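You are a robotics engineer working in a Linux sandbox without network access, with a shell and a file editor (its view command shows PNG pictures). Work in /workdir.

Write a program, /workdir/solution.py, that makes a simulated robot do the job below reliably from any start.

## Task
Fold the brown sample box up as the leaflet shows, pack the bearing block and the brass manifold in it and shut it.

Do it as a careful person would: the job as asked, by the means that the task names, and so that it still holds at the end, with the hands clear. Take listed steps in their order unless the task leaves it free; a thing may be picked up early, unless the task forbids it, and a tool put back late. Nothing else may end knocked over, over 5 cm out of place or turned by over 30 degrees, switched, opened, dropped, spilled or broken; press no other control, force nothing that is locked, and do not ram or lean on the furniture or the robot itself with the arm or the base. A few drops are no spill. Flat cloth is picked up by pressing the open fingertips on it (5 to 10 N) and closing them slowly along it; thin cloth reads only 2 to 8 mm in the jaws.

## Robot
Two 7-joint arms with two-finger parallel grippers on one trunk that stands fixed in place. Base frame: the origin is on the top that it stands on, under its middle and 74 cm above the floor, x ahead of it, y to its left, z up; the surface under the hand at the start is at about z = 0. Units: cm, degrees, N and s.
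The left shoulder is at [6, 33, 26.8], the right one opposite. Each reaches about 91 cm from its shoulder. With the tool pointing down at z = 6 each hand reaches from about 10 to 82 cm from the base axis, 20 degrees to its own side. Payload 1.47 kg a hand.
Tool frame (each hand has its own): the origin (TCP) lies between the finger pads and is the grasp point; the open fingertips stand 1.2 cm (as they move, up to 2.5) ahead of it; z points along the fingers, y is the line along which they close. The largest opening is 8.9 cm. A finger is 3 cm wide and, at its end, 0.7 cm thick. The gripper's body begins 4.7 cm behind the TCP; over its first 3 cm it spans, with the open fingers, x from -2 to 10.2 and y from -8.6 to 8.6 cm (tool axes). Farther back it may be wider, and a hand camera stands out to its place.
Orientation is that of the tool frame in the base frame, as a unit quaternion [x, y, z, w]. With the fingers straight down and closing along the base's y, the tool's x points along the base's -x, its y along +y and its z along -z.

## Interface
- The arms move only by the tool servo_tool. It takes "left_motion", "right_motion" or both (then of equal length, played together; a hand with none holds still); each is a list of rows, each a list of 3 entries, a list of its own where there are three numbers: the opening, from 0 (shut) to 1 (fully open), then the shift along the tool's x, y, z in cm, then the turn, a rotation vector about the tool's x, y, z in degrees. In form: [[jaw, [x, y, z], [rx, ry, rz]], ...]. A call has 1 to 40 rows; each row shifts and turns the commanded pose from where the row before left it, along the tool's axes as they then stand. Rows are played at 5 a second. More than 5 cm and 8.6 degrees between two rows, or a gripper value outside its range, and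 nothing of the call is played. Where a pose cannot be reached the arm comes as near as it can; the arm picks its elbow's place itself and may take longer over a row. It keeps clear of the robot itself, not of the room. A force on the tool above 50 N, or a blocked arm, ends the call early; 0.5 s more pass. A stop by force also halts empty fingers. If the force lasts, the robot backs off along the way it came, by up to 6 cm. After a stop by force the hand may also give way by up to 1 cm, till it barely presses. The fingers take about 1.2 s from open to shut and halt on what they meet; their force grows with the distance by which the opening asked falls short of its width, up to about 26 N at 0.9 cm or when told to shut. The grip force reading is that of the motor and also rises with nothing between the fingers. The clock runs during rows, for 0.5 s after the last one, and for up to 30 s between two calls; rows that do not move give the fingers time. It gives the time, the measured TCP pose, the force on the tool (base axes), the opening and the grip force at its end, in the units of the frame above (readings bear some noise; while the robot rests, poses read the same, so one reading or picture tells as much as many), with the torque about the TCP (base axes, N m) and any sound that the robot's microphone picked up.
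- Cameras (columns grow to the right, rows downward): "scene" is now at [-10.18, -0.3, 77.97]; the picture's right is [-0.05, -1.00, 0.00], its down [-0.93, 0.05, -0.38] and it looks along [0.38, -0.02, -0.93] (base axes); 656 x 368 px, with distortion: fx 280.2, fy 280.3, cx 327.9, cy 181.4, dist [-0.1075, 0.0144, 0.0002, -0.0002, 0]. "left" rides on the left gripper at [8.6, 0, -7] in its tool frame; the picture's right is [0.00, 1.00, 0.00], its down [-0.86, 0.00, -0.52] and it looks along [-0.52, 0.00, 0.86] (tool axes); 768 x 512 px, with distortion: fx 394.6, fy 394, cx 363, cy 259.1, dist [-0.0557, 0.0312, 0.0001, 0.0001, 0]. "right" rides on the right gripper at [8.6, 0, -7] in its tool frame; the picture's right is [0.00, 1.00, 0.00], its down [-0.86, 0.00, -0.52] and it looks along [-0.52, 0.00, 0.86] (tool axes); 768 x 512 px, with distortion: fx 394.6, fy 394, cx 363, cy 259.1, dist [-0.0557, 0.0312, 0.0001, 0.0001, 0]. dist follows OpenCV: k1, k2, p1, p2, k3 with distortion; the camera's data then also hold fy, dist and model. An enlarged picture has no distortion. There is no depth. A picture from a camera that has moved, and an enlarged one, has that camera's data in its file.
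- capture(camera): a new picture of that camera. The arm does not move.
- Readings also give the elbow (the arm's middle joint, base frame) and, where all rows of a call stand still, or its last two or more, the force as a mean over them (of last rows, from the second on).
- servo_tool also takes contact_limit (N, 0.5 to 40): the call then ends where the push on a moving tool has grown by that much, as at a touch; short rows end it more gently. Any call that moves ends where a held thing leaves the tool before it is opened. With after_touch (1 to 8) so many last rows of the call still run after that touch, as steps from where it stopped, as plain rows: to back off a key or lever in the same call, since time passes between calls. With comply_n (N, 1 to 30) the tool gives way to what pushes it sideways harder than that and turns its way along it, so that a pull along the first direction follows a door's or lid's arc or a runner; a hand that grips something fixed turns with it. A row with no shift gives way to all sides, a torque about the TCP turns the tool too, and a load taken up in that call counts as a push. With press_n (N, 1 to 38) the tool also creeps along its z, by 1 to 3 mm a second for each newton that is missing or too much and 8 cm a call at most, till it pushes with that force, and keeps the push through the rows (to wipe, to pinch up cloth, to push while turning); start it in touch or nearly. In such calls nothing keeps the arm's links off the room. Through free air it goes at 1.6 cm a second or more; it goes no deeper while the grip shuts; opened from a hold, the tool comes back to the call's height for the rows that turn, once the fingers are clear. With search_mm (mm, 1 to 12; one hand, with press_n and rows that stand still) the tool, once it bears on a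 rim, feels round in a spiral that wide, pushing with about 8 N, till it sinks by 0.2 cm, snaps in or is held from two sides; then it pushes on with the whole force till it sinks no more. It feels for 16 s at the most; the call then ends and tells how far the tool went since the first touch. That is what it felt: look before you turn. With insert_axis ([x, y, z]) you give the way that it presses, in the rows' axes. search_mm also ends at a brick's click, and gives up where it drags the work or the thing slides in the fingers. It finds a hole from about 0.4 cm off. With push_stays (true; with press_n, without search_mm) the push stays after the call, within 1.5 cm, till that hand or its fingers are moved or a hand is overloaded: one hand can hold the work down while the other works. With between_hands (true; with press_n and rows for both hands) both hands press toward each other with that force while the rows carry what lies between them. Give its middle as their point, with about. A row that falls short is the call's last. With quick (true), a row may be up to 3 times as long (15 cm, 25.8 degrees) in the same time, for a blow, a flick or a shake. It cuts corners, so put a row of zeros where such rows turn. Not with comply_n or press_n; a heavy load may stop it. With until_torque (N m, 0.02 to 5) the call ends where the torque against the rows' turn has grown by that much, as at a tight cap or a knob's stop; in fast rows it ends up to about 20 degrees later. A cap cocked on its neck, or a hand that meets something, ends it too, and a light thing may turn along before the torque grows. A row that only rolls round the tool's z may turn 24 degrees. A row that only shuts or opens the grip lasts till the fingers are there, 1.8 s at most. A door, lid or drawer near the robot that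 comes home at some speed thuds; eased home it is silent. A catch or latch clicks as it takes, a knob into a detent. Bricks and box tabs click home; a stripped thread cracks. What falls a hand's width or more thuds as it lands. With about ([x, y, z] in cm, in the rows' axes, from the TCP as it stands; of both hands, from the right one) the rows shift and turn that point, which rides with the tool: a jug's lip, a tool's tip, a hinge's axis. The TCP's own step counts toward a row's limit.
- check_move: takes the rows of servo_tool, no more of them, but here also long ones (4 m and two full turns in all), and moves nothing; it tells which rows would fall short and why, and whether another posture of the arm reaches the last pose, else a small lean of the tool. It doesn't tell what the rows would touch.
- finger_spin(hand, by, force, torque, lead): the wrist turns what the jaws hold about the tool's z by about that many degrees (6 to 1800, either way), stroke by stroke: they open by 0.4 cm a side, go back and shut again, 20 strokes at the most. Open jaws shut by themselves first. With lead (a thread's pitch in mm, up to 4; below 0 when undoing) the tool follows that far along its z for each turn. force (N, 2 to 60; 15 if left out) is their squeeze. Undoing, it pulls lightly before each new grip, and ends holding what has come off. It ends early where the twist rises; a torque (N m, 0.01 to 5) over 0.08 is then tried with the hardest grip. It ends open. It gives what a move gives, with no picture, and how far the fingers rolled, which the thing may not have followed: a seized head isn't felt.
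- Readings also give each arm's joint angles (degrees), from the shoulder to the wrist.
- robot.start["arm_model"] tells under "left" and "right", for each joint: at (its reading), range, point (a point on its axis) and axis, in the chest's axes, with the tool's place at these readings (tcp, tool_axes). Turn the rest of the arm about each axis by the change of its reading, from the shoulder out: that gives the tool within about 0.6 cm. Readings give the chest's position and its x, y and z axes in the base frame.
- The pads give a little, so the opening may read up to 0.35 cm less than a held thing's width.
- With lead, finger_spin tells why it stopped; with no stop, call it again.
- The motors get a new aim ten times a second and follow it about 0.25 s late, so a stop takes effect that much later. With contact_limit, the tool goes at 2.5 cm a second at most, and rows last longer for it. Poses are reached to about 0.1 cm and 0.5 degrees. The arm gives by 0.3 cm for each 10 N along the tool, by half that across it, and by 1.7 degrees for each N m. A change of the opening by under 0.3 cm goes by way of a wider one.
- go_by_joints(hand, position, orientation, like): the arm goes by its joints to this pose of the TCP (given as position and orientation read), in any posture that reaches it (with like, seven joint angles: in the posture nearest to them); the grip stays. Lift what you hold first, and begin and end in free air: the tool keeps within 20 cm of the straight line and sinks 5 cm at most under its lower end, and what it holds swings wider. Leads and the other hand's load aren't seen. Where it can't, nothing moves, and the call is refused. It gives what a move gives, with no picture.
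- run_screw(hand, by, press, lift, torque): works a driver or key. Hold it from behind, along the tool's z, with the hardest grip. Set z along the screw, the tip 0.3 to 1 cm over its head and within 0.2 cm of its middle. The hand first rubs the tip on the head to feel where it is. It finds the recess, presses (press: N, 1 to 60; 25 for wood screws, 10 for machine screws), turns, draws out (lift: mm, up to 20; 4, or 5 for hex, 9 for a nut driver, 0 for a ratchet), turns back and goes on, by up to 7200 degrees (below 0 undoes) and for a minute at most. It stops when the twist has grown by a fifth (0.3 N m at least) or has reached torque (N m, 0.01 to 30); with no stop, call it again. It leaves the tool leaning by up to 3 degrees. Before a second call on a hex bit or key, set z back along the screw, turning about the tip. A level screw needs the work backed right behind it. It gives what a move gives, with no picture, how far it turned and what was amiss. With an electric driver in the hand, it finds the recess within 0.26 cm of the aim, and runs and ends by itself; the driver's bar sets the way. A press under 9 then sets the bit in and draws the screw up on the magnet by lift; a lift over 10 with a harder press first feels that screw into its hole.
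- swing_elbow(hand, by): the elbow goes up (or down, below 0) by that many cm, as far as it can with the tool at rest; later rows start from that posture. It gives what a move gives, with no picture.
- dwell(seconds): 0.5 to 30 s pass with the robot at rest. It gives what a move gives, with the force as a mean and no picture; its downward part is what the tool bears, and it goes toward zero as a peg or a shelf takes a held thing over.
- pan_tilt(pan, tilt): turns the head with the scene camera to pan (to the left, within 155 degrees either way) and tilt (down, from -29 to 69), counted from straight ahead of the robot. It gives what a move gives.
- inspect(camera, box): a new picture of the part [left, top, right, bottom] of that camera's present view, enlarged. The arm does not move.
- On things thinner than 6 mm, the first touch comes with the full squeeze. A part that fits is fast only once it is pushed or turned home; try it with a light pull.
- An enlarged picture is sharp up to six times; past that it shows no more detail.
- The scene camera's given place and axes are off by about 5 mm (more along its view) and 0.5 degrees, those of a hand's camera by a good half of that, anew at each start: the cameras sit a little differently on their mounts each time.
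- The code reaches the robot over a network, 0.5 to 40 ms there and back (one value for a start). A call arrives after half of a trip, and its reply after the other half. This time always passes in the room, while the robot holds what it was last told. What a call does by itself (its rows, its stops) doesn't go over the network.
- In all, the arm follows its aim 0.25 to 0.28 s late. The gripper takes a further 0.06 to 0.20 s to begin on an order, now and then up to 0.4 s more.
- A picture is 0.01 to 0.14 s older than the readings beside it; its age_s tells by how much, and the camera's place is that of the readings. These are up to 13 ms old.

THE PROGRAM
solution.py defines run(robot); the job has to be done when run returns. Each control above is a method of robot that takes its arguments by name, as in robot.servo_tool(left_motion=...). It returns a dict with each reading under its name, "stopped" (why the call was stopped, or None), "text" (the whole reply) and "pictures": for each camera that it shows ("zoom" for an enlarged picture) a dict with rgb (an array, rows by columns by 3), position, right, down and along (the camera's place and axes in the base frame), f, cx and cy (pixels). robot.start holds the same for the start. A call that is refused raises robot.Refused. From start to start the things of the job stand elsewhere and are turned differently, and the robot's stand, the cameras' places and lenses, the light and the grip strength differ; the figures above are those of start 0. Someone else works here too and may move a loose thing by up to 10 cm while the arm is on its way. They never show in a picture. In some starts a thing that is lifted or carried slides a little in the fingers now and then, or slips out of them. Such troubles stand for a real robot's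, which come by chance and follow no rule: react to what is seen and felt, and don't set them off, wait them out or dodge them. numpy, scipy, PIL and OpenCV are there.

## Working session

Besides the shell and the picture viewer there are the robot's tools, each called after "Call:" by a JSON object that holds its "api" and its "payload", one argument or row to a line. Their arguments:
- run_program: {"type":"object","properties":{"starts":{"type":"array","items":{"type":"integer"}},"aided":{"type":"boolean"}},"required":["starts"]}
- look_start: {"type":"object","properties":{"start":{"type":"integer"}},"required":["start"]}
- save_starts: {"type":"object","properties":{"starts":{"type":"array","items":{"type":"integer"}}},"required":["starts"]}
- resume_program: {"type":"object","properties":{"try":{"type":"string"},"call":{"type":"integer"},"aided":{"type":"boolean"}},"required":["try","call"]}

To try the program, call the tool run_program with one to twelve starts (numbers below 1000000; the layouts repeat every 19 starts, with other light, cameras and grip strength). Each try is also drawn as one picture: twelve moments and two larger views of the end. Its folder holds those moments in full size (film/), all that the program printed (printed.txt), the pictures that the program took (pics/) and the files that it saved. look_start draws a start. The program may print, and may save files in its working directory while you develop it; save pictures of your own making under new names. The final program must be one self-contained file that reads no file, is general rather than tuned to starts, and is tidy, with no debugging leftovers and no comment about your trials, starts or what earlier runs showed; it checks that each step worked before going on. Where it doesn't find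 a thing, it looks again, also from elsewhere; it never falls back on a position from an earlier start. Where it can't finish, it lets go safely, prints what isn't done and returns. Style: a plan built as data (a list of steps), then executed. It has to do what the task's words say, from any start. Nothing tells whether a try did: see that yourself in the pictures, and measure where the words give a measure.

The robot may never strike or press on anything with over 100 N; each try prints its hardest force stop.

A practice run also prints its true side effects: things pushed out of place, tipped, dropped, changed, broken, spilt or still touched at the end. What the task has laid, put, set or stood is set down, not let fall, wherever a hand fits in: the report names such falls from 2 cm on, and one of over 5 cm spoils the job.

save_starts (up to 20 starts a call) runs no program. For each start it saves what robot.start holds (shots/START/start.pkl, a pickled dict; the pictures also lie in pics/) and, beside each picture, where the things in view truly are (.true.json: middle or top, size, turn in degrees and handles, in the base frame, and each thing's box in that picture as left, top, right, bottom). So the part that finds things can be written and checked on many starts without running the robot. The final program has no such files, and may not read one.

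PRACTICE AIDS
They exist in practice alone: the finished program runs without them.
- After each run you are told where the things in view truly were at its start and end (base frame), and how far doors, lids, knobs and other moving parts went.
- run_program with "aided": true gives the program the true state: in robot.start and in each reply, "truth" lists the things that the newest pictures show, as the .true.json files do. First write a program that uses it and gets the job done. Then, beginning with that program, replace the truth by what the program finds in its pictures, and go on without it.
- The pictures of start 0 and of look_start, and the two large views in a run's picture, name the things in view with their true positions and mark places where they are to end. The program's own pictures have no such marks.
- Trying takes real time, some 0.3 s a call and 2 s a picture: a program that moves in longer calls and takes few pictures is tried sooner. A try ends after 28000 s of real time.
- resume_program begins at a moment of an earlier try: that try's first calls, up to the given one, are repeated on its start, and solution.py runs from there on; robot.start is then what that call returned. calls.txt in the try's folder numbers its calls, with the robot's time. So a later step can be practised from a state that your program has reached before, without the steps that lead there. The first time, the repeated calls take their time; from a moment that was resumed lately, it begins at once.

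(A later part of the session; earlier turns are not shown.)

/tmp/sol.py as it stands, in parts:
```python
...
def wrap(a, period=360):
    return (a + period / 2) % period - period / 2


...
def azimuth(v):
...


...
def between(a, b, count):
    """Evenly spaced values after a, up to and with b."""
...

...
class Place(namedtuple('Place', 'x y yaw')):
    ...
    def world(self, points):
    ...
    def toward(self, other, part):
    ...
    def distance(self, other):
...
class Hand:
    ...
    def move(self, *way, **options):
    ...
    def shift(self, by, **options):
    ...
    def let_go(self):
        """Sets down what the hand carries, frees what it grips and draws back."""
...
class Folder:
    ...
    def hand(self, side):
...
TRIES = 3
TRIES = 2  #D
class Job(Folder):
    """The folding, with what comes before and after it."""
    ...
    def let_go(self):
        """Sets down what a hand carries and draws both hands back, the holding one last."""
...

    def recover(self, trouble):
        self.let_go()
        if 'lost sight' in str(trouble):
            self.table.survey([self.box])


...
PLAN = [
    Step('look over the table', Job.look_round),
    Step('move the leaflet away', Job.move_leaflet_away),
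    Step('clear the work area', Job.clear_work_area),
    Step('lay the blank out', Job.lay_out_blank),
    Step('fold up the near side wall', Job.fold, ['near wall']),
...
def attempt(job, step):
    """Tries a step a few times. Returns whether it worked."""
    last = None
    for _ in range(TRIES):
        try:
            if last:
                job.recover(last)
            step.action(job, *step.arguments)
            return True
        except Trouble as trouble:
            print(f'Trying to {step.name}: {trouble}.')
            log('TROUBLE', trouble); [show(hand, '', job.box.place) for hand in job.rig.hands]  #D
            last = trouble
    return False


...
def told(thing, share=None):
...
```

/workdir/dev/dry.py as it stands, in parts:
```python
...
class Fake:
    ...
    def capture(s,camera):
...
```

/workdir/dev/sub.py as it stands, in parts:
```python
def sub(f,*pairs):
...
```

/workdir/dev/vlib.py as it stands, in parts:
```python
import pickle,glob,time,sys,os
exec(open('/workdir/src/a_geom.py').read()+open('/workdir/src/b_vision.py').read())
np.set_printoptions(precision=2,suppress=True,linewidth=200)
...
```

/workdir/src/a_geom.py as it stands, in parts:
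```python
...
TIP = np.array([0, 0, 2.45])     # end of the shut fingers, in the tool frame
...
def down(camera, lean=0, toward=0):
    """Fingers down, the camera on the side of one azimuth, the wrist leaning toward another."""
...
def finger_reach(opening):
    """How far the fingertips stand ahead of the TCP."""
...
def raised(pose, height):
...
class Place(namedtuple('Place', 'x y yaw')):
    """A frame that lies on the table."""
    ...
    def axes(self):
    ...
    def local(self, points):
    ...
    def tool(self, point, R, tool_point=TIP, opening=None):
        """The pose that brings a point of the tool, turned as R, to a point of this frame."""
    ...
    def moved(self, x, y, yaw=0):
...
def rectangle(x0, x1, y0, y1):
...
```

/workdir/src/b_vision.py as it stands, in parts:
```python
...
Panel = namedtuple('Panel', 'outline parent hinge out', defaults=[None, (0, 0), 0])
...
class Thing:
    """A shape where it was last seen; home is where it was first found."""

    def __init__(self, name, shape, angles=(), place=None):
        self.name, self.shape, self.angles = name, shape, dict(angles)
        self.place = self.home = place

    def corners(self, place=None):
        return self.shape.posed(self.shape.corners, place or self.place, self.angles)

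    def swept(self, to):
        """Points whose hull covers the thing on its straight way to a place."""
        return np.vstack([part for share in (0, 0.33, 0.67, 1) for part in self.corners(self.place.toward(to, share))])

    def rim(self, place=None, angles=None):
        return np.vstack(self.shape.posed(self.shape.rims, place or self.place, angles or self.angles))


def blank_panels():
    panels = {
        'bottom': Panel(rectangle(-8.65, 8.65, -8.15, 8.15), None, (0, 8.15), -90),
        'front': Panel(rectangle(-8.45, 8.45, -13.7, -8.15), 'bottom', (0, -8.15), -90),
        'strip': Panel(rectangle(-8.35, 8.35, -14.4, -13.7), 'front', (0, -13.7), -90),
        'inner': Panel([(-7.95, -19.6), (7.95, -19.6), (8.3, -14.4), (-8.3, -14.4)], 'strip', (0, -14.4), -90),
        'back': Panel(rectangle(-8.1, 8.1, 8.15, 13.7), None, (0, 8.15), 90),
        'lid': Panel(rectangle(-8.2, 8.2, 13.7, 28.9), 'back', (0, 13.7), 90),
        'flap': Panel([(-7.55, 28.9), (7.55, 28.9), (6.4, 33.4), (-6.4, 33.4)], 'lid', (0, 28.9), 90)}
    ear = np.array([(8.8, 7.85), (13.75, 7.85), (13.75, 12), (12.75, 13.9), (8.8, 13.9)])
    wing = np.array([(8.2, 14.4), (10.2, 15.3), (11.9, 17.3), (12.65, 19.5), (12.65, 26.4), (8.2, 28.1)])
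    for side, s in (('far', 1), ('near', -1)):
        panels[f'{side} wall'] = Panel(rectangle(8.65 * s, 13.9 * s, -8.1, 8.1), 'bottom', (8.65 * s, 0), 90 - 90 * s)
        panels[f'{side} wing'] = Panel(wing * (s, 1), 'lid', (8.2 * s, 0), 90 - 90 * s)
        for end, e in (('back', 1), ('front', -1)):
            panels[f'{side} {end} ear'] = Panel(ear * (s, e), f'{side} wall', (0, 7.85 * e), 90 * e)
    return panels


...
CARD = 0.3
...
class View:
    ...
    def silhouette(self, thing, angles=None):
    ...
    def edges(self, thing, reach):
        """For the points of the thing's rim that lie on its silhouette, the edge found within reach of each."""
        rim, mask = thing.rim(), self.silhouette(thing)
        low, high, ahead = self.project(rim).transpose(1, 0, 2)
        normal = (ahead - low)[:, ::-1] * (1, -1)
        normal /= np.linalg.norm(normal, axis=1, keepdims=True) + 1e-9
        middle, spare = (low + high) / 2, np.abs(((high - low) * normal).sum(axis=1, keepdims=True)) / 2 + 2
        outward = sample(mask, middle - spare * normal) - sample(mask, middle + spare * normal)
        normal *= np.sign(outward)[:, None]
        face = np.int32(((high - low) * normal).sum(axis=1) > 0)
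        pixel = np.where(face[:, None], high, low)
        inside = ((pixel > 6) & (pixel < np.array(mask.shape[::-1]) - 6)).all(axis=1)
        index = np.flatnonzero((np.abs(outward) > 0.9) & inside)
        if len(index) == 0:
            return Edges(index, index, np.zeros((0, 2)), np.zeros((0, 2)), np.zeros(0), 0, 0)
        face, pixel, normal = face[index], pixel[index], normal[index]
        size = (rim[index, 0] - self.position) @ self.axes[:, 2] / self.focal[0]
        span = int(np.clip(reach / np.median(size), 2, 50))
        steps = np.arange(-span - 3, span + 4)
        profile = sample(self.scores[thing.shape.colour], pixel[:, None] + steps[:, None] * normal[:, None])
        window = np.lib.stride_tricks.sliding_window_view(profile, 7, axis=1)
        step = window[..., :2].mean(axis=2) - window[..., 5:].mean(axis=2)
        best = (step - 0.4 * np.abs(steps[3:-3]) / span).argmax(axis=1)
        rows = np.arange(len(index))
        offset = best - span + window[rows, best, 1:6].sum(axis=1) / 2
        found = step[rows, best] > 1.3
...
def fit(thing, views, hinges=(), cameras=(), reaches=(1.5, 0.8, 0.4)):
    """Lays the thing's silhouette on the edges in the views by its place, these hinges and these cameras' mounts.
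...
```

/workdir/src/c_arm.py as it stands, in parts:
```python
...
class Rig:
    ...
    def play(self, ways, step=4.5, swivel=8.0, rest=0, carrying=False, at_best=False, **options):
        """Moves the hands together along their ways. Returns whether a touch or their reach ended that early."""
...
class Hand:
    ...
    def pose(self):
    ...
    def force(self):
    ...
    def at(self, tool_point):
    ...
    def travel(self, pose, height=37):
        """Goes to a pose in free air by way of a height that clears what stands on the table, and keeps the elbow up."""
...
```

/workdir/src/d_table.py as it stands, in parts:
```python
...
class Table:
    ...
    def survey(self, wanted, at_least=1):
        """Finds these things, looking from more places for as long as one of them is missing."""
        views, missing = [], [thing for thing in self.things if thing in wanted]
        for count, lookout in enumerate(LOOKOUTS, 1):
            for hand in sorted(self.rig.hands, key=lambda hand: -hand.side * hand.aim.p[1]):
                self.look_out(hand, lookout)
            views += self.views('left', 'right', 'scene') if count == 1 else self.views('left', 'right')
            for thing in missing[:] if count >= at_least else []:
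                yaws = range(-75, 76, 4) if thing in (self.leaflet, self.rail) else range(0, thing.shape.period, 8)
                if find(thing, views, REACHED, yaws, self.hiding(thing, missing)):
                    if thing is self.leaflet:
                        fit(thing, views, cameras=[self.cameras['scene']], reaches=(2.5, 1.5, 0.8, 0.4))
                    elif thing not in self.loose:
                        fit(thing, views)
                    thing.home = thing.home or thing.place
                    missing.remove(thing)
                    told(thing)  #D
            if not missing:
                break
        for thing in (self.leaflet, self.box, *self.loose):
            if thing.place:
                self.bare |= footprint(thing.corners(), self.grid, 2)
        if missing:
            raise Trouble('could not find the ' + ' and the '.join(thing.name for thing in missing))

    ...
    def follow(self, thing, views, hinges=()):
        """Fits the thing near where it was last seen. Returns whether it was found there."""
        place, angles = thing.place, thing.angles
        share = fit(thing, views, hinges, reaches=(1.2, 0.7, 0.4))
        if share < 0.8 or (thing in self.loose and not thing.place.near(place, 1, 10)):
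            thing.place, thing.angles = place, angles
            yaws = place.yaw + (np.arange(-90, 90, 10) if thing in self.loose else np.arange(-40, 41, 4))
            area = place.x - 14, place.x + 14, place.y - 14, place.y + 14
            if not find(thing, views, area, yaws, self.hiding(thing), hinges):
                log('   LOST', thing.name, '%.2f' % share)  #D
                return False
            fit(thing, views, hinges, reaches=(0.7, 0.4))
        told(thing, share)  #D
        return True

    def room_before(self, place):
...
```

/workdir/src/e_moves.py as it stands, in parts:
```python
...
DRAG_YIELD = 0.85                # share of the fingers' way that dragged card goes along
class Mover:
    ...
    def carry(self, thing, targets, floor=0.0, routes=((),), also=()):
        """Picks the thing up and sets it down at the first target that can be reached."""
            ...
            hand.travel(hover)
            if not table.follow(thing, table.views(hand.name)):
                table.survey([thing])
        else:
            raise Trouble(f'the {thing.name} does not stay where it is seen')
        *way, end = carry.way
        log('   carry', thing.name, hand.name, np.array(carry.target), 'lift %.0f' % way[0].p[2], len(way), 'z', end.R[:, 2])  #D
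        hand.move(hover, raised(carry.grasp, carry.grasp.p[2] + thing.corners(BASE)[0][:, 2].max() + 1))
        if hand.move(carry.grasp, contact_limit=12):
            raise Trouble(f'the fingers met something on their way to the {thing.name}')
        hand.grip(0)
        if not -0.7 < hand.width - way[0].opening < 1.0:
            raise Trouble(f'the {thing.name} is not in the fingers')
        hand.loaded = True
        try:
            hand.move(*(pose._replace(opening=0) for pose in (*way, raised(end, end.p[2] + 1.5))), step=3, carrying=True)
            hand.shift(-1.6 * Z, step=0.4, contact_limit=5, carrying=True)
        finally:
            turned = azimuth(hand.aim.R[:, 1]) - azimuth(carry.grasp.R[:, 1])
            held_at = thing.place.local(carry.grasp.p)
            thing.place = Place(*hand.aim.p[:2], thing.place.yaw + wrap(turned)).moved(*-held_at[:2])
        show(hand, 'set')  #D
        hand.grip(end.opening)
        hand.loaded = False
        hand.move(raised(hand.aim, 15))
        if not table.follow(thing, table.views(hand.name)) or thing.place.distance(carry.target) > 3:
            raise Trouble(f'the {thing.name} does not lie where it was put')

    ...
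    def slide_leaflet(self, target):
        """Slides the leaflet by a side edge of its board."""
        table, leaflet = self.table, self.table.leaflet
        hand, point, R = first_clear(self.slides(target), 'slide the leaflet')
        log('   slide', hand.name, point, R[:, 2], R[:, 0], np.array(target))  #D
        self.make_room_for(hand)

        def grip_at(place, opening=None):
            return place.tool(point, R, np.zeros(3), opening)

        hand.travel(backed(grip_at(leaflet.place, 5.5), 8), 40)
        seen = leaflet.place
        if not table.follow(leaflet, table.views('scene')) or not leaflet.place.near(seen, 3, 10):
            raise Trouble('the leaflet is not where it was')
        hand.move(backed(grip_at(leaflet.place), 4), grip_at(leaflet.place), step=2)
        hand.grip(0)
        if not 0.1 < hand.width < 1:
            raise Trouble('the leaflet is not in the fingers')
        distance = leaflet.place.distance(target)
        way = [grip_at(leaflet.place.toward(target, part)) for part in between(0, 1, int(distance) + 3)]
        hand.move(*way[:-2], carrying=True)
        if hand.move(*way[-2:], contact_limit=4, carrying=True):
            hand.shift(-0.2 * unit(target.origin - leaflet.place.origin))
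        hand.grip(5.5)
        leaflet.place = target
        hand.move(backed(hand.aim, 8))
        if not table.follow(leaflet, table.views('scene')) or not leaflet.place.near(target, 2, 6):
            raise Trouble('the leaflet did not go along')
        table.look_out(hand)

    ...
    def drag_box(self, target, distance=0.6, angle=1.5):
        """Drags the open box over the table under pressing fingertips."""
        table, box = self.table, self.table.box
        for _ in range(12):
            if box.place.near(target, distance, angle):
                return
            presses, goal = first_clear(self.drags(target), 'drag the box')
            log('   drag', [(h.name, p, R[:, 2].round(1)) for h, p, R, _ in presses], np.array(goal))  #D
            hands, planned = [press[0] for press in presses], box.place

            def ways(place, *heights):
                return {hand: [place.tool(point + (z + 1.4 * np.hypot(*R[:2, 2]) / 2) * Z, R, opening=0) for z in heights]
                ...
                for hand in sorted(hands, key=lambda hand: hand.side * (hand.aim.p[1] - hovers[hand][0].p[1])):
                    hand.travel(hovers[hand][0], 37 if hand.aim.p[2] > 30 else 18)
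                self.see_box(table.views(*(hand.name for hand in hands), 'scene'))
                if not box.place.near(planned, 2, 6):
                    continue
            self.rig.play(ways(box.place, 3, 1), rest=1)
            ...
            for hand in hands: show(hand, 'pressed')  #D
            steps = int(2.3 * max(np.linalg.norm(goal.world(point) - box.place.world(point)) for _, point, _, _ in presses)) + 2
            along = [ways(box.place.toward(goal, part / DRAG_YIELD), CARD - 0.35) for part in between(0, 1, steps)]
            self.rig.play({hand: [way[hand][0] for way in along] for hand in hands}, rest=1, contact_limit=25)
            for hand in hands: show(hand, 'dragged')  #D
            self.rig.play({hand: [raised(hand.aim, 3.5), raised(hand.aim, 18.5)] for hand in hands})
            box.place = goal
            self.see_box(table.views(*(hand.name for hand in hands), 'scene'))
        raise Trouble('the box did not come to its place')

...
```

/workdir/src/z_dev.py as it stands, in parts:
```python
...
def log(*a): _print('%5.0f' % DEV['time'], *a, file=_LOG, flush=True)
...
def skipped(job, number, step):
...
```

View /workdir/v/a.png

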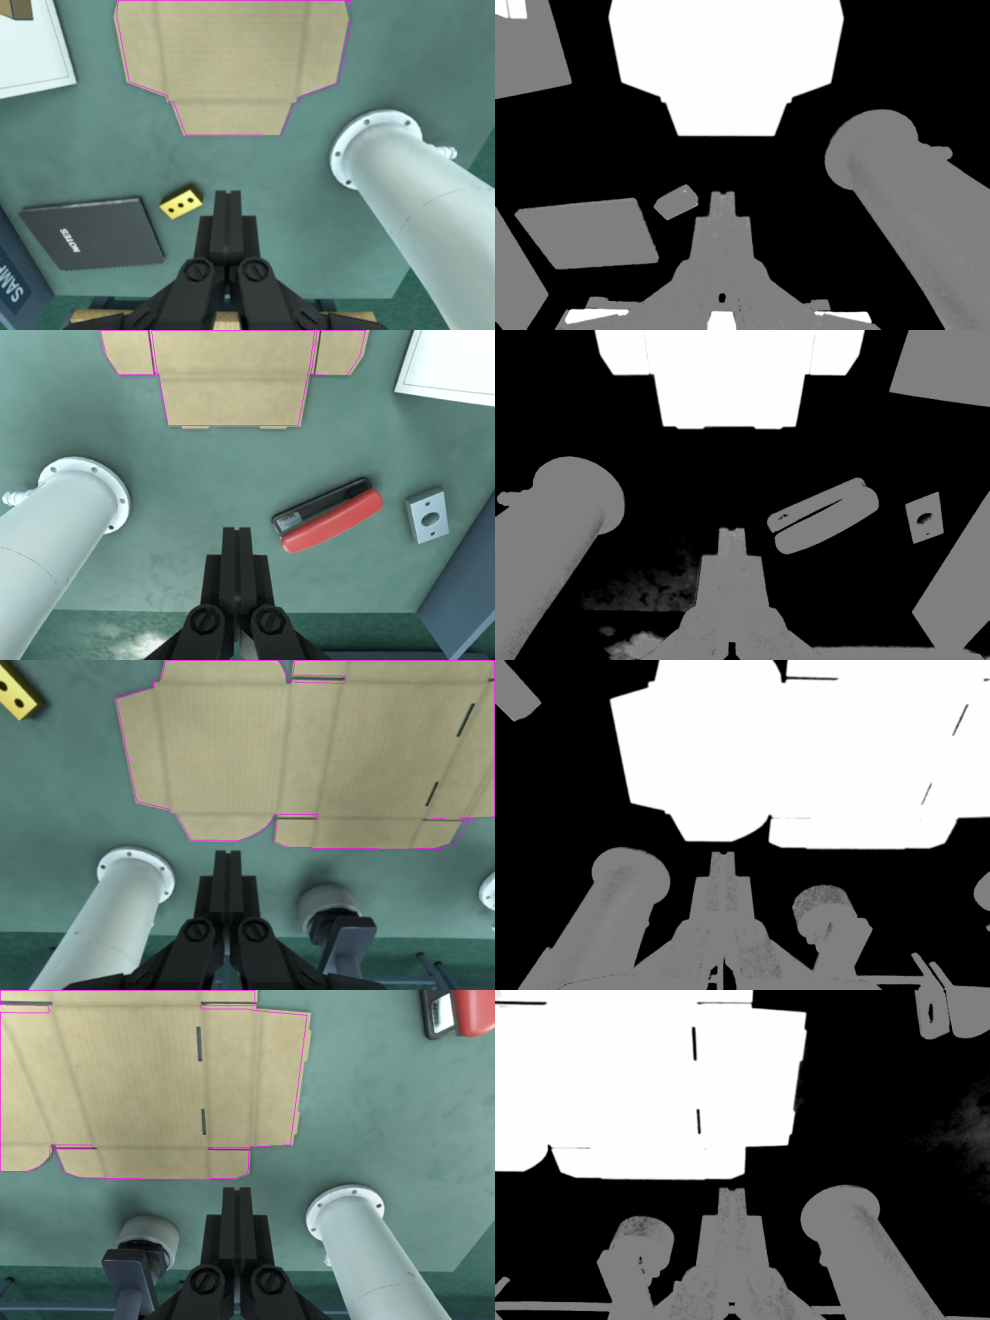

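```bash
cd /workdir; cat src/x1.py dev/sub.py dev/build.py; cat > /tmp/p.py <<'E'
exec(open('dev/sub.py').read())
sub('b_vision.py',
"""        rim, mask = thing.rim(), self.silhouette(thing)
""","""        rim = thing.rim()
        size = (rim[:, 0] - self.position) @ self.axes[:, 2] / self.focal[0]
        slit = 2 * int(np.clip(0.45 / np.median(size), 1, 10)) + 1
        mask = cv2.morphologyEx(self.silhouette(thing), cv2.MORPH_CLOSE, np.ones((slit, slit)))
""",
"""        face, pixel, normal = face[index], pixel[index], normal[index]
        size = (rim[index, 0] - self.position) @ self.axes[:, 2] / self.focal[0]
""","""        face, pixel, normal, size = face[index], pixel[index], normal[index], size[index]
""",
"""        panels[f'{side} wing'] =""","""        panels[f'{side} tab'] = Panel(rectangle(3.1 * s, 6.3 * s, -19.9, -17.5), 'inner')
        panels[f'{side} wing'] =""")
E
python /tmp/p.py; python dev/tv5.py 062_start13 3 38 39 40 41 42 43; python dev/tv5.py 062_start6 3 44 45 46 47 48 49
```

```text
def _run(robot):
    job=Job(robot); rig=job.rig; skipped(job,3,PLAN[3]); box=job.box; box.place=Place(15.6,-2.5,7)
    P={rig.left:(0,11,0),rig.right:(0,-12,0)}; R=down(-3)
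    def ways(place,*zs): return {h:[place.tool(np.array(p)+z*Z,R,opening=0) for z in zs] for h,p in P.items()}
    def S(tag):
        for h in P: show(h,tag)
    for h,w in ways(box.place,16).items(): h.travel(w[0])
    S('hover')
    rig.play(ways(box.place,3,1),rest=2); S('1')
    rig.play(ways(box.place,0.3),rest=2); S('0.3')
    rig.play(ways(box.place,-0.1),rest=2); S('-0.1')
    for i in range(1,5):
        rig.play(ways(box.place.moved(0.7*i,0),-0.1),rest=2); S(i)
def sub(f,*pairs):
    s=open('/workdir/src/'+f).read()
    for a,b in zip(pairs[::2],pairs[1::2]):
        assert s.count(a)==1,(f,a,s.count(a)); s=s.replace(a,b)
    open('/workdir/src/'+f,'w').write(s)
"""build.py final | build.py [stop=N] [resume=RUN:STEP] [extra=file] [out=file]"""
import sys,glob,pickle,base64,zlib,re
opt=dict((a.split('=')+[''])[:2] for a in sys.argv[1:])
src=''.join(open(f).read() for f in sorted(glob.glob('/workdir/src/[a-g]_*.py')))
if 'final' in opt:
    src=''.join(l for l in src.splitlines(True) if not l.rstrip().endswith('#D'))
else:
    src+=open('/workdir/src/z_dev.py').read()
    if 'stop' in opt: src+="DEV['stop']=%s\n"%opt['stop']
    if 'resume' in opt:
        r,n=opt['resume'].split(':'); f,=glob.glob('/workdir/runs/%s/state%02d.pkl'%(r,int(n))); raw=open(f,'rb').read()
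        src+="DEV['resume']=pickle.loads(zlib.decompress(base64.b64decode(%r)))\n"%base64.b64encode(zlib.compress(raw))
        print('resume',f.split('/')[-2],'call',pickle.loads(raw)['dev']['calls'])
    if 'extra' in opt: src+=open(opt['extra']).read()
compile(src,'solution.py','exec')
open(opt.get('out','/workdir/solution.py'),'w').write(src); print(len(src.splitlines()),'lines')
0.9882747068676717 -0.13  0.07  -0.1 [(np.int64(37), np.int64(3)), (np.int64(49), np.int64(0)), (np.int64(95), np.int64(8)), (np.int64(84), np.int64(6)), (np.int64(149), np.int64(0)), (np.int64(148), np.int64(0))]
0.966131907308378 -0.28  0.02   0.6 [(np.int64(60), np.int64(1)), (np.int64(40), np.int64(2)), (np.int64(90), np.int64(5)), (np.int64(87), np.int64(2)), (np.int64(92), np.int64(55)), (np.int64(146), np.int64(0))]
```

```bash
cd /workdir; cat > src/x1.py <<'E'
def _run(robot):
    job=Job(robot); rig=job.rig; skipped(job,3,PLAN[3]); box=job.box
    def see():
        r=robot.capture(camera='scene'); t=[t for t in r['truth'] if t['name'].endswith('sample box')][0]
        box.place=Place(*t['centre'][:2],t['yaw']); log('   box',np.array(box.place))
    see()
    P={rig.left:(0,11,0),rig.right:(0,-12,0)}; R=down(-3)
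    def ways(place,*zs): return {h:[place.tool(np.array(p)+z*Z,R,opening=0) for z in zs] for h,p in P.items()}
    def S(tag):
        log(tag,*['%s %s F%s'%(h.name[0],h.at(TIP),h.force.round()) for h in P])
    for h,w in ways(box.place,16).items(): h.travel(w[0])
    s=1
    for name,z,step,opt in [('air',1,.5,dict(contact_limit=4)),('air',1,.5,dict(contact_limit=4)),('light',.15,.5,dict(contact_limit=20)),('light',.15,.5,dict(contact_limit=20)),('slow',-.05,.2,dict(contact_limit=20)),('slow',-.05,.2,dict(contact_limit=20)),
        ('pn4',.2,.5,dict(press_n=4)),('pn4',.2,.5,dict(press_n=4)),('pn4',.2,1.,dict(press_n=4)),('pn4',.2,1.,dict(press_n=4))]:
        rig.play(ways(box.place,3,1),rest=1)
        rig.play(ways(box.place,z),step=.3,rest=2); S('== %s %s pressed'%(name,step))
        try: rig.play(ways(box.place.moved(8*s,0),z),step=step,rest=1,**opt)
        except Trouble as t: log('T',t)
        S('   done'); s=-s
        rig.play({h:[raised(h.pose._replace(opening=0),6)] for h in P}); see()
E
python dev/build.py resume=062_start13:3 extra=src/x1.py
```

```text
resume 062_start13 call 73
1734 lines
```

Call:
{"api": "resume_program", "payload": {
  "try": "062_start13",
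  "call": 73,
  "aided": true
}}

```text
start 13: the program ran to its end; ended at 194 s after 57 calls; force stops 0; side effects: none; picture: runs/063_start13/film.png
truly, at the start (base frame, cm): brown sample box middle [15.6, -2.5, 0.2], turned 7.0 degrees; bearing block middle [56.1, -35.2, 0.9], turned -60.0 degrees; brown sample box inside top [15.6, -2.4, 0.3], turned 7.0 degrees; brass manifold middle [26.1, 29.0, 0.9], turned -147.0 degrees; leaflet middle [44.9, 3.0, 13.3], turned -92.0 degrees; brown sample box right back ear middle [25.6, 9.5, 0.2], turned to 0.0 degrees (shut 90.0, open 0.0); stapler arm middle [39.5, -30.9, 4.1], turned to -0.0 degrees (shut 0.0, open 9.0); brown sample box right side middle [26.9, -1.1, 0.2], turned to -0.0 degrees (shut 90.0, open 0.0); brown sample box right front ear middle [28.2, -11.8, 0.2], turned to -0.0 degrees (shut 90.0, open 0.0); brown sample box right lid wing middle [23.1, 20.2, 0.2], turned to 0.0 degrees (shut 90.0, open 0.0); stapler middle [39.5, -31.0, 1.6], turned 77.0 degrees; brown sample box back wall middle [14.2, 8.3, 0.2], turned to -0.0 degrees (shut 90.0, open 0.0); brown sample box inner wall middle [17.7, -19.5, 0.2], turned to -0.0 degrees (shut 90.0, open 0.0); brown sample box wall top middle [17.3, -16.5, 0.2], turned to -0.0 degrees (shut 90.0, open 0.0); brown sample box front wall middle [16.9, -13.4, 0.2], turned to -0.0 degrees (shut 90.0, open 0.0); brown sample box lid middle [12.9, 18.6, 0.2], turned to 0.0 degrees (shut 90.0, open 0.0)
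truly, at the end (base frame, cm): brown sample box middle [14.6, -3.5, 0.2], turned 8.0 degrees; bearing block middle [56.1, -35.2, 0.9], turned -60.0 degrees; brown sample box inside top [14.6, -3.4, 0.3], turned 8.0 degrees; brass manifold middle [34.1, 42.1, 0.9], turned -147.0 degrees; brown sample box front wall middle [16.2, -14.4, 0.2], turned to -0.0 degrees (shut 90.0, open 0.0); brown sample box wall top middle [16.6, -17.4, 0.2], turned to 0.8 degrees (shut 90.0, open 0.0); brown sample box back wall middle [13.1, 7.3, 0.2], turned to 0.0 degrees (shut 90.0, open 0.0); brown sample box inner wall middle [17.0, -20.4, 0.2], turned to -0.0 degrees (shut 90.0, open 0.0); brown sample box left back ear middle [1.8, 5.5, 0.2], turned to 0.1 degrees (shut 90.0, open 0.0); brown sample box left front ear middle [4.9, -15.8, 0.2], turned to 0.0 degrees (shut 90.0, open 0.0); brown sample box lid middle [11.6, 17.6, 0.2], turned to -0.0 degrees (shut 90.0, open 0.0); brown sample box left lid wing middle [1.4, 16.5, 0.2], turned to 0.1 degrees (shut 90.0, open 0.0); brown sample box left side middle [3.3, -5.1, 0.2], turned to 0.2 degrees (shut 90.0, open 0.0); brown sample box right front ear middle [27.4, -12.6, 0.2], turned to 0.0 degrees (shut 90.0, open 0.0); brown sample box right back ear middle [24.4, 8.7, 0.2], turned to 0.2 degrees (shut 90.0, open 0.0); brown sample box right lid wing middle [21.8, 19.4, 0.2], turned to 0.2 degrees (shut 90.0, open 0.0)
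truly, parts that move: brown sample box right back ear turns from 90 (shut) to 0 (open) degrees: 0 at the start, 0 to 0.2 on the way, 0.2 at the end; stapler arm turns from 0 (shut) to 9 (open) degrees: -0 at the start, -0 to -0 on the way, -0 at the end; brown sample box right side turns from 90 (shut) to 0 (open) degrees: -0 at the start, -0 to 0.1 on the way, 0.1 at the end; brown sample box right front ear turns from 90 (shut) to 0 (open) degrees: -0 at the start, -0 to -0 on the way, 0 at the end; brown sample box right lid wing turns from 90 (shut) to 0 (open) degrees: 0 at the start, 0 to 0.2 on the way, 0.2 at the end; brown sample box back wall turns from 90 (shut) to 0 (open) degrees: -0 at the start, -0 to -0 on the way, 0 at the end; brown sample box inner wall turns from 90 (shut) to 0 (open) degrees: -0 at the start, -0 to -0 on the way, -0 at the end; brown sample box wall top turns from 90 (shut) to 0 (open) degrees: -0 at the start, -0 to 0.8 on the way, 0.8 at the end
```

```bash
cd /workdir; cut -c1-200 runs/$(ls runs | tail -1)/log.txt
```

```text
  118 == 3 lay the blank out  call 73  real 151
  118    box [15.6 -2.5  7. ]
  120    elbow l tip [33.37 41.37 34.71] err [ 0.07 -0.22  0.01] F [ 0 -1  0] w 5.69 [-85 -30  46 109  18 112 171]
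  121    by joints left [-85. -30.  46. 109.  18. 112. 170.] [ 75. -42.  -2. 129.  -2.  93.  78.]
  133 == air 0.5 pressed l [14.22  8.38  0.98] F[ 0. -0.  0.] r [ 16.95 -14.47   0.88] F[ 0.  0. -0.]
  137    done l [22.2   9.42  1.05] F[-0.  0.  0.] r [ 24.97 -13.37   0.97] F[-0.  0. -0.]
  137    box [15.6 -2.5  7. ]
  140 == air 0.5 pressed l [14.22  8.51  0.99] F[-0.  0.  0.] r [ 16.95 -14.41   1.06] F[0. 0. 0.]
  144    >> right hand out of reach, approached as far as the arm can: row 12 (row 12: the arm would meet the robot's body; short by 0.4 cm and 0.0 degrees)
  144 T a pose was out of reach
  144    done l [8.3  7.73 1.01] F[0. 0. 0.] r [ 11.48 -15.08   1.01] F[-0. -0.  1.]
  145    box [15.6 -2.5  7. ]
  148 == light 0.5 pressed l [14.27  8.36  0.28] F[-1.  1.  4.] r [ 17.08 -14.37   0.29] F[-0. -1.  3.]
  149    >> stopped in row 3 (left hand): the force on the tool changed by as much as was asked; the commanded pose now lies on the row's line, as far along as the tool got
  149    done l [14.77  8.45  0.31] F[0. 0. 2.] r [ 17.75 -14.36   0.29] F[-0. -1.  3.]
  150    box [15.9 -2.5  7. ]
  152 == light 0.5 pressed l [14.56  8.43  0.26] F[-1.  4.  9.] r [ 17.28 -14.41   0.26] F[-1. -3. 10.]
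  155    >> stopped in row 7 (left hand): the force on the tool changed by as much as was asked; the commanded pose now lies on the row's line, as far along as the tool got
  155    done l [12.03  8.15  0.3 ] F[-1.  1.  5.] r [ 14.8  -14.67   0.28] F[-1. -0.  4.]
  156    box [14.  -2.9  7. ]
  159 == slow 0.2 pressed l [12.75  8.03  0.24] F[-2.  8. 19.] r [ 15.62 -14.86   0.28] F[-1. -4. 17.]
  161    >> stopped in row 10 (left hand): the force on the tool changed by as much as was asked; the commanded pose now lies on the row's line, as far along as the tool got
  161    done l [14.29  8.14  0.28] F[-1.  0.  2.] r [ 17.01 -14.66   0.29] F[-1. -1.  3.]
  162    box [15.5 -2.7  7. ]
  165 == slow 0.2 pressed l [14.17  8.18  0.25] F[-2.  3.  9.] r [ 16.98 -14.61   0.26] F[-1. -4. 13.]
  166    >> stopped in row 2 (right hand): the force on the tool changed by as much as was asked; the commanded pose now lies on the row's line, as far along as the tool got
  166    done l [14.19  8.15  0.27] F[0. 0. 2.] r [ 17.03 -14.62   0.29] F[0. 0. 0.]
  167    box [15.5 -2.8  8. ]
  170 == pn4 0.5 pressed l [13.97  8.09  0.29] F[-0. -0.  2.] r [ 17.13 -14.66   0.29] F[-1. -0.  2.]
  174    done l [21.92  9.31  0.28] F[-0.  0.  3.] r [ 25.07 -13.47   0.28] F[-2. -1.  4.]
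  174    box [19.7 -2.2  9. ]
  177 == pn4 0.5 pressed l [17.96  8.72  0.29] F[-1.  1.  4.] r [ 21.56 -13.97   0.27] F[-0. -1.  4.]
  181    done l [10.02  7.46  0.25] F[ 1. -0.  4.] r [ 13.68 -15.36   0.28] F[ 2. -0.  4.]
  182    box [14.7 -3.2  8. ]
  185 == pn4 1.0 pressed l [13.14  7.71  0.28] F[-1.  2.  5.] r [ 16.36 -15.1    0.27] F[-1. -1.  4.]
  187    done l [21.13  8.81  0.28] F[-1.  0.  0.] r [ 24.22 -13.98   0.26] F[-1. -2.  3.]
  188    box [18.2 -2.8  9. ]
  190 == pn4 1.0 pressed l [16.42  8.02  0.33] F[ 0. -0. -0.] r [ 20.12 -14.67   0.29] F[-0. -1.  3.]
  193    done l [8.59 6.83 0.28] F[1. 1. 2.] r [ 12.2  -15.95   0.28] F[ 2. -1.  4.]
  194    box [14.6 -3.5  8. ]
  194 END call 130 real 276
```

```bash
cd /workdir; cat > src/x1.py <<'E'
def _run(robot):
    job=Job(robot); rig=job.rig; skipped(job,3,PLAN[3]); box=job.box
    def see():
        r=robot.capture(camera='scene'); t=[t for t in r['truth'] if t['name'].endswith('sample box')][0]
        old=box.place; box.place=Place(*t['centre'][:2],t['yaw']); log('   box went',old.local(box.place.origin)[:2],'%.0f'%(box.place.yaw-old.yaw))
    see()
    P={rig.left:(0,11,0),rig.right:(0,-12,0)}; R=down(-3); O=[0]
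    def ways(place,*zs): return {h:[place.tool(np.array(p)+z*Z,R,finger_reach(O[0])*Z,O[0]) for z in zs] for h,p in P.items()}
    def S(tag):
        log(tag,*['%s z%.2f F%s'%(h.name[0],h.at(finger_reach(h.width)*Z)[2],h.force.round()) for h in P])
    for h,w in ways(box.place,16).items(): h.travel(w[0])
    for name,z,step,o,lean,opt in [('pn8',.2,.5,0,0,dict(press_n=8)),('pos',-.05,.5,0,0,{}),('pos',-.05,.3,0,0,{}),('pn12',.1,.5,0,0,dict(press_n=12)),
        ('open pos',-.05,.5,5,0,{}),('open cl',-.05,.5,5,0,dict(contact_limit=20)),('open pn6',.2,.5,5,0,dict(press_n=6)),('open pn6',.2,1,5,0,dict(press_n=6)),
        ('corner cl',.2,.5,0,15,dict(contact_limit=20)),('corner pn6',.45,.5,0,15,dict(press_n=6)),('corner pos',.2,.5,0,15,{})]:
        s=1 if box.place.x<21 else -1; O[0]=o; R=down(-3,lean,40)
        rig.play(ways(box.place,3,1),rest=4)
        rig.play(ways(box.place,z),step=.3,rest=2); S('== %s %s %d pressed'%(name,step,s))
        try: rig.play(ways(box.place.moved(7*s,0),z),step=step,rest=1,**opt)
        except Trouble as t: log('T',t)
        S('   done')
        rig.play({h:[raised(h.pose._replace(opening=o),6)] for h in P}); see()
E
python dev/build.py resume=062_start13:3 extra=src/x1.py
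```

```text
resume 062_start13 call 73
1735 lines
```

Call:
{"api": "resume_program", "payload": {
  "try": "062_start13",
  "call": 73,
  "aided": true
}}

```text
start 13: the program ran to its end; ended at 220 s after 64 calls; force stops 1, the hardest at 50 N; side effects: none; picture: runs/064_start13/film.png
truly, at the start (base frame, cm): brown sample box middle [15.6, -2.5, 0.2], turned 7.0 degrees; bearing block middle [56.1, -35.2, 0.9], turned -60.0 degrees; brown sample box inside top [15.6, -2.4, 0.3], turned 7.0 degrees; brass manifold middle [26.1, 29.0, 0.9], turned -147.0 degrees; leaflet middle [44.9, 3.0, 13.3], turned -92.0 degrees; brown sample box right back ear middle [25.6, 9.5, 0.2], turned to 0.0 degrees (shut 90.0, open 0.0); stapler arm middle [39.5, -30.9, 4.1], turned to -0.0 degrees (shut 0.0, open 9.0); brown sample box right side middle [26.9, -1.1, 0.2], turned to -0.0 degrees (shut 90.0, open 0.0); brown sample box right front ear middle [28.2, -11.8, 0.2], turned to -0.0 degrees (shut 90.0, open 0.0); brown sample box right lid wing middle [23.1, 20.2, 0.2], turned to 0.0 degrees (shut 90.0, open 0.0); stapler middle [39.5, -31.0, 1.6], turned 77.0 degrees; brown sample box back wall middle [14.2, 8.3, 0.2], turned to -0.0 degrees (shut 90.0, open 0.0); brown sample box inner wall middle [17.7, -19.5, 0.2], turned to -0.0 degrees (shut 90.0, open 0.0); brown sample box wall top middle [17.3, -16.5, 0.2], turned to -0.0 degrees (shut 90.0, open 0.0); brown sample box front wall middle [16.9, -13.4, 0.2], turned to -0.0 degrees (shut 90.0, open 0.0); brown sample box lid middle [12.9, 18.6, 0.2], turned to 0.0 degrees (shut 90.0, open 0.0)
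truly, at the end (base frame, cm): brown sample box middle [27.0, -2.4, 0.2], turned 4.0 degrees; brown sample box inside top [27.0, -2.2, 0.3], turned 4.0 degrees; brass manifold middle [34.1, 42.1, 0.9], turned -147.0 degrees; brown sample box front wall middle [27.8, -13.3, 0.2], turned to -0.0 degrees (shut 90.0, open 0.0); brown sample box back wall middle [26.3, 8.5, 0.2], turned to -0.0 degrees (shut 90.0, open 0.0); brown sample box wall top middle [28.0, -16.4, 0.2], turned to 0.5 degrees (shut 90.0, open 0.0); brown sample box inner wall middle [28.2, -19.4, 0.2], turned to 0.2 degrees (shut 90.0, open 0.0); brown sample box right front ear middle [39.1, -12.4, 0.2], turned to 0.1 degrees (shut 90.0, open 0.0); brown sample box lid middle [25.6, 18.9, 0.2], turned to 0.0 degrees (shut 90.0, open 0.0); brown sample box left front ear middle [16.4, -13.9, 0.2], turned to 0.1 degrees (shut 90.0, open 0.0); brown sample box left back ear middle [14.9, 7.6, 0.2], turned to 0.1 degrees (shut 90.0, open 0.0); brown sample box right lid wing middle [35.9, 19.9, 0.2], turned to 0.4 degrees (shut 90.0, open 0.0); brown sample box right side middle [38.4, -1.6, 0.2], turned to 0.2 degrees (shut 90.0, open 0.0); brown sample box left lid wing middle [15.3, 18.5, 0.2], turned to 0.4 degrees (shut 90.0, open 0.0); brown sample box left side middle [15.6, -3.1, 0.2], turned to 0.2 degrees (shut 90.0, open 0.0); brown sample box lid flap middle [25.0, 28.8, 0.2], turned to 0.0 degrees (shut 90.0, open 0.0)
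truly, parts that move: brown sample box right back ear turns from 90 (shut) to 0 (open) degrees: 0 at the start, 0 to 0.2 on the way, 0.2 at the end; stapler arm turns from 0 (shut) to 9 (open) degrees: -0 at the start, -0 to -0 on the way, -0 at the end; brown sample box right side turns from 90 (shut) to 0 (open) degrees: -0 at the start, -0 to 0.2 on the way, 0.2 at the end; brown sample box right front ear turns from 90 (shut) to 0 (open) degrees: -0 at the start, -0 to 0.1 on the way, 0.1 at the end; brown sample box right lid wing turns from 90 (shut) to 0 (open) degrees: 0 at the start, 0 to 0.4 on the way, 0.4 at the end; brown sample box back wall turns from 90 (shut) to 0 (open) degrees: -0 at the start, -0 to -0 on the way, -0 at the end; brown sample box inner wall turns from 90 (shut) to 0 (open) degrees: -0 at the start, -0 to 0.2 on the way, 0.2 at the end; brown sample box wall top turns from 90 (shut) to 0 (open) degrees: -0 at the start, -0.2 to 1.1 on the way, 0.5 at the end
```

```bash
cd /workdir; cut -c1-130 runs/$(ls runs | tail -1)/log.txt | tail -n +5
```

```text
  134 == pn8 0.5 1 pressed l z0.31 F[-0.  0.  3.] r z0.28 F[-0. -1.  3.]
  137    >> stopped in row 14 (right hand): the force on the tool passed its limit at 50 N (the readings are from after the stop);
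  137 T stopped in row 14 (right hand): the force on the tool passed its limit at 50 N (the readings are from after the stop); the
  137    done l z0.32 F[1. 0. 2.] r z0.29 F[-0. -1.  1.]
  138    box went [ 4.32 -0.13] 0
  141 == pos 0.5 1 pressed l z0.28 F[-2.  4. 12.] r z0.26 F[ 1. -3.  9.]
  145    done l z0.26 F[-5.  0. 14.] r z0.24 F[-5. -2. 14.]
  146    box went [ 6.34 -0.07] 0
  149 == pos 0.3 -1 pressed l z0.27 F[-3.  4. 11.] r z0.29 F[-0. -3.  9.]
  155    done l z0.28 F[ 4.  3. 11.] r z0.28 F[ 4. -2.  9.]
  156    box went [-5.67 -0.21] 0
  159 == pn12 0.5 1 pressed l z0.29 F[-1. -1.  3.] r z0.27 F[ 0. -2.  7.]
  162    done l z0.27 F[-6.  0. 14.] r z0.26 F[-3. -2. 11.]
  163    box went [ 6.34 -0.07] 0
  167 == open pos 0.5 -1 pressed l z0.29 F[-5.  3. 15.] r z0.28 F[-5. -2. 14.]
  169    >> stopped in row 5 (left hand): the held thing left the tool; the commanded pose is now the measured one
  172    done l z0.31 F[5. 1. 8.] r z0.32 F[3. 1. 8.]
  173    box went [-6.04  0.04] -1
  177 == open cl 0.5 1 pressed l z0.33 F[-2.  2.  9.] r z0.28 F[-2. -1.  9.]
  178    >> stopped in row 3 (left hand): the force on the tool changed by as much as was asked; the commanded pose now lies on th
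  178    done l z0.35 F[-1.  1.  1.] r z0.32 F[ 0. -2.  7.]
  179    box went [ 0.7  -0.07] 0
  183 == open pn6 0.5 -1 pressed l z0.34 F[-1.  1.  5.] r z0.31 F[-4. -2. 13.]
  184    >> stopped in row 3 (right hand): the held thing left the tool; the commanded pose is now the measured one
  187    done l z0.32 F[ 4. -0.  6.] r z0.44 F[-0. -0. -1.]
  188    box went [-5.62  0.09] -1
  192 == open pn6 1 1 pressed l z0.32 F[-1.  1.  5.] r z0.32 F[-1. -2.  8.]
  195    done l z0.33 F[-4.  0.  6.] r z0.33 F[-3. -1.  8.]
  195    box went [ 4.91 -0.13] 0
  200 == corner cl 0.5 1 pressed l z0.52 F[-6.  5. 16.] r z0.54 F[-4. -2. 13.]
  202    >> stopped in row 12 (right hand): the force on the tool changed by as much as was asked; the commanded pose now lies on 
  202    done l z0.60 F[-1. -0.  2.] r z0.59 F[-0.  1.  3.]
  203    box went [ 5.12 -0.05] 0
  206 == corner pn6 0.5 -1 pressed l z0.57 F[-2.  2.  6.] r z0.56 F[-2. -2.  8.]
  210    done l z0.58 F[-0. -1.  3.] r z0.59 F[1. 1. 3.]
  211    box went [-5.23 -0.14] -1
  215 == corner pos 0.5 1 pressed l z0.55 F[-5.  3. 11.] r z0.56 F[-2. -2.  9.]
  219    done l z0.56 F[-2.  0.  7.] r z0.57 F[-4. -1.  9.]
  220    box went [ 6.21 -0.13] 0
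  220 END call 137 real 159
```

```bash
cd /workdir; cat > /tmp/p.py <<'E'
exec(open('dev/sub.py').read())
sub('b_vision.py',
'''    """A shape where it was last seen; home is where it was first found."""''',
'''    """A shape where it was last seen; home is where it was first found, and lost whether it may since have gone elsewhere."""''',
"""        self.place = self.home = place
""","""        self.place = self.home = place
        self.lost = False
""")
sub('d_table.py',
"""                    thing.home = thing.home or thing.place
""","""                    thing.home, thing.lost = thing.home or thing.place, False
""",
"""        place, angles = thing.place, thing.angles
        share = fit(thing, views, hinges, reaches=(1.2, 0.7, 0.4))""","""        place, angles, thing.lost = thing.place, thing.angles, True
        share = fit(thing, views, hinges, reaches=(1.2, 0.7, 0.4))""",
"""        told(thing, share)  #D
        return True""","""        told(thing, share)  #D
        thing.lost = False
        return True""")
sub('e_moves.py',
"""        if hand.move(carry.grasp, contact_limit=12):
""","""        thing.lost = True
        if hand.move(carry.grasp, contact_limit=12):
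""",
"""        try:
            hand.move(*(pose._replace(opening=0) for pose in (*way, raised(end, end.p[2] + 1.5))), step=3, carrying=True)
            hand.shift(-1.6 * Z, step=0.4, contact_limit=5, carrying=True)
        finally:
            turned = azimuth(hand.aim.R[:, 1]) - azimuth(carry.grasp.R[:, 1])
            held_at = thing.place.local(carry.grasp.p)
            thing.place = Place(*hand.aim.p[:2], thing.place.yaw + wrap(turned)).moved(*-held_at[:2])
""","""        hand.move(*(pose._replace(opening=0) for pose in (*way, raised(end, end.p[2] + 1.5))), step=3, carrying=True)
        hand.shift(-1.6 * Z, step=0.4, contact_limit=5, carrying=True)
        thing.place = carry.target
""",
"""        distance = leaflet.place.distance(target)
""","""        distance, leaflet.lost = leaflet.place.distance(target), True
""",
"""            steps = int(2.3 * max(np.linalg.norm(goal.world(point) - box.place.world(point)) for _, point, _, _ in presses)) + 2
            along = [ways(box.place.toward(goal, part / DRAG_YIELD), CARD - 0.35) for part in between(0, 1, steps)]
            self.rig.play({hand: [way[hand][0] for way in along] for hand in hands}, rest=1, contact_limit=25)
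""","""            steps = int(2.6 * max(np.linalg.norm(goal.world(point) - box.place.world(point)) for _, point, _, _ in presses)) + 2
            along = [ways(box.place.toward(goal, part / DRAG_YIELD), CARD - 0.35) for part in between(0, 1, steps)]
            self.rig.play({hand: [way[hand][0] for way in along] for hand in hands}, rest=1, contact_limit=36)
            done = np.argmin([sum(np.linalg.norm(way[hand][0].p - hand.aim.p) for hand in hands) for way in along])
""",
"""            box.place = goal
            self.see_box""","""            box.place = box.place.toward(goal, (done + 1) / steps)
            self.see_box""",
"for _ in range(12):","for _ in range(16):")
sub('g_job.py',
"""    def recover(self, trouble):
        self.let_go()
        if 'lost sight' in str(trouble):
            self.table.survey([self.box])
""","""    def recover(self):
        self.let_go()
        lost = [thing for thing in self.table.things if thing.lost]
        if lost:
            self.table.survey(lost)
""",
"""    last = None
    for _ in range(TRIES):
        try:
            if last:
                job.recover(last)
""","""    for again in range(TRIES):
        try:
            if again:
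                job.recover()
""",
"""            last = trouble
""","")
E
python /tmp/p.py; python dev/build.py out=/tmp/sol.py; timeout 300 python dev/dry.py 13 | tail -3; python dev/build.py
```

```text
1712 lines
--- layout 13
1712 linesTraceback (most recent call last):
  File "/workdir/dev/dry.py", line 75, in <module>
    with contextlib.redirect_stdout(o): run(F)
                                        ~~~^^^
  File "<string>", line 1709, in run
  File "<string>", line 1643, in run
  File "<string>", line 1631, in attempt
  File "<string>", line 1487, in look_round
  File "<string>", line 726, in survey
  File "/workdir/dev/dry.py", line 64, in <lambda>
    Table.views=lambda t,*n:_views(t,*n) if t.rig.robot.r.pics else []
                            ~~~~~~^^^^^^
  File "<string>", line 708, in views
  File "<string>", line 1668, in f
  File "/workdir/dev/dry.py", line 60, in capture
    f='/workdir/runs/055_start%d/p%02d'%(s.n,s.pics.pop(0)); d=pickle.load(open(f+'.pkl','rb')); d['rgb']=cv2.imread(f+'.png')[...,::-1]
                                                                           ~~~~^^^^^^^^^^^^^^^
FileNotFoundError: [Errno 2] No such file or directory: '/workdir/runs/055_start13/p02.pkl'
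```

```bash
cd /workdir; timeout 400 python dev/dry.py 1 | tail -3 | cut -c1-300; python dev/build.py
```

```text
   UNREACHED (4, 'left', [14.0, -3.0, 10.0], [61.0, -14.0, 20.0, 146.0, -1.0, 46.0, 171.0])
   UNREACHED (4, 'left', [14.0, -3.0, 6.0], [61.0, -14.0, 20.0, 146.0, -1.0, 46.0, 171.0])
   unreached in steps [4, 9, 17, 22]
1712 lines
```

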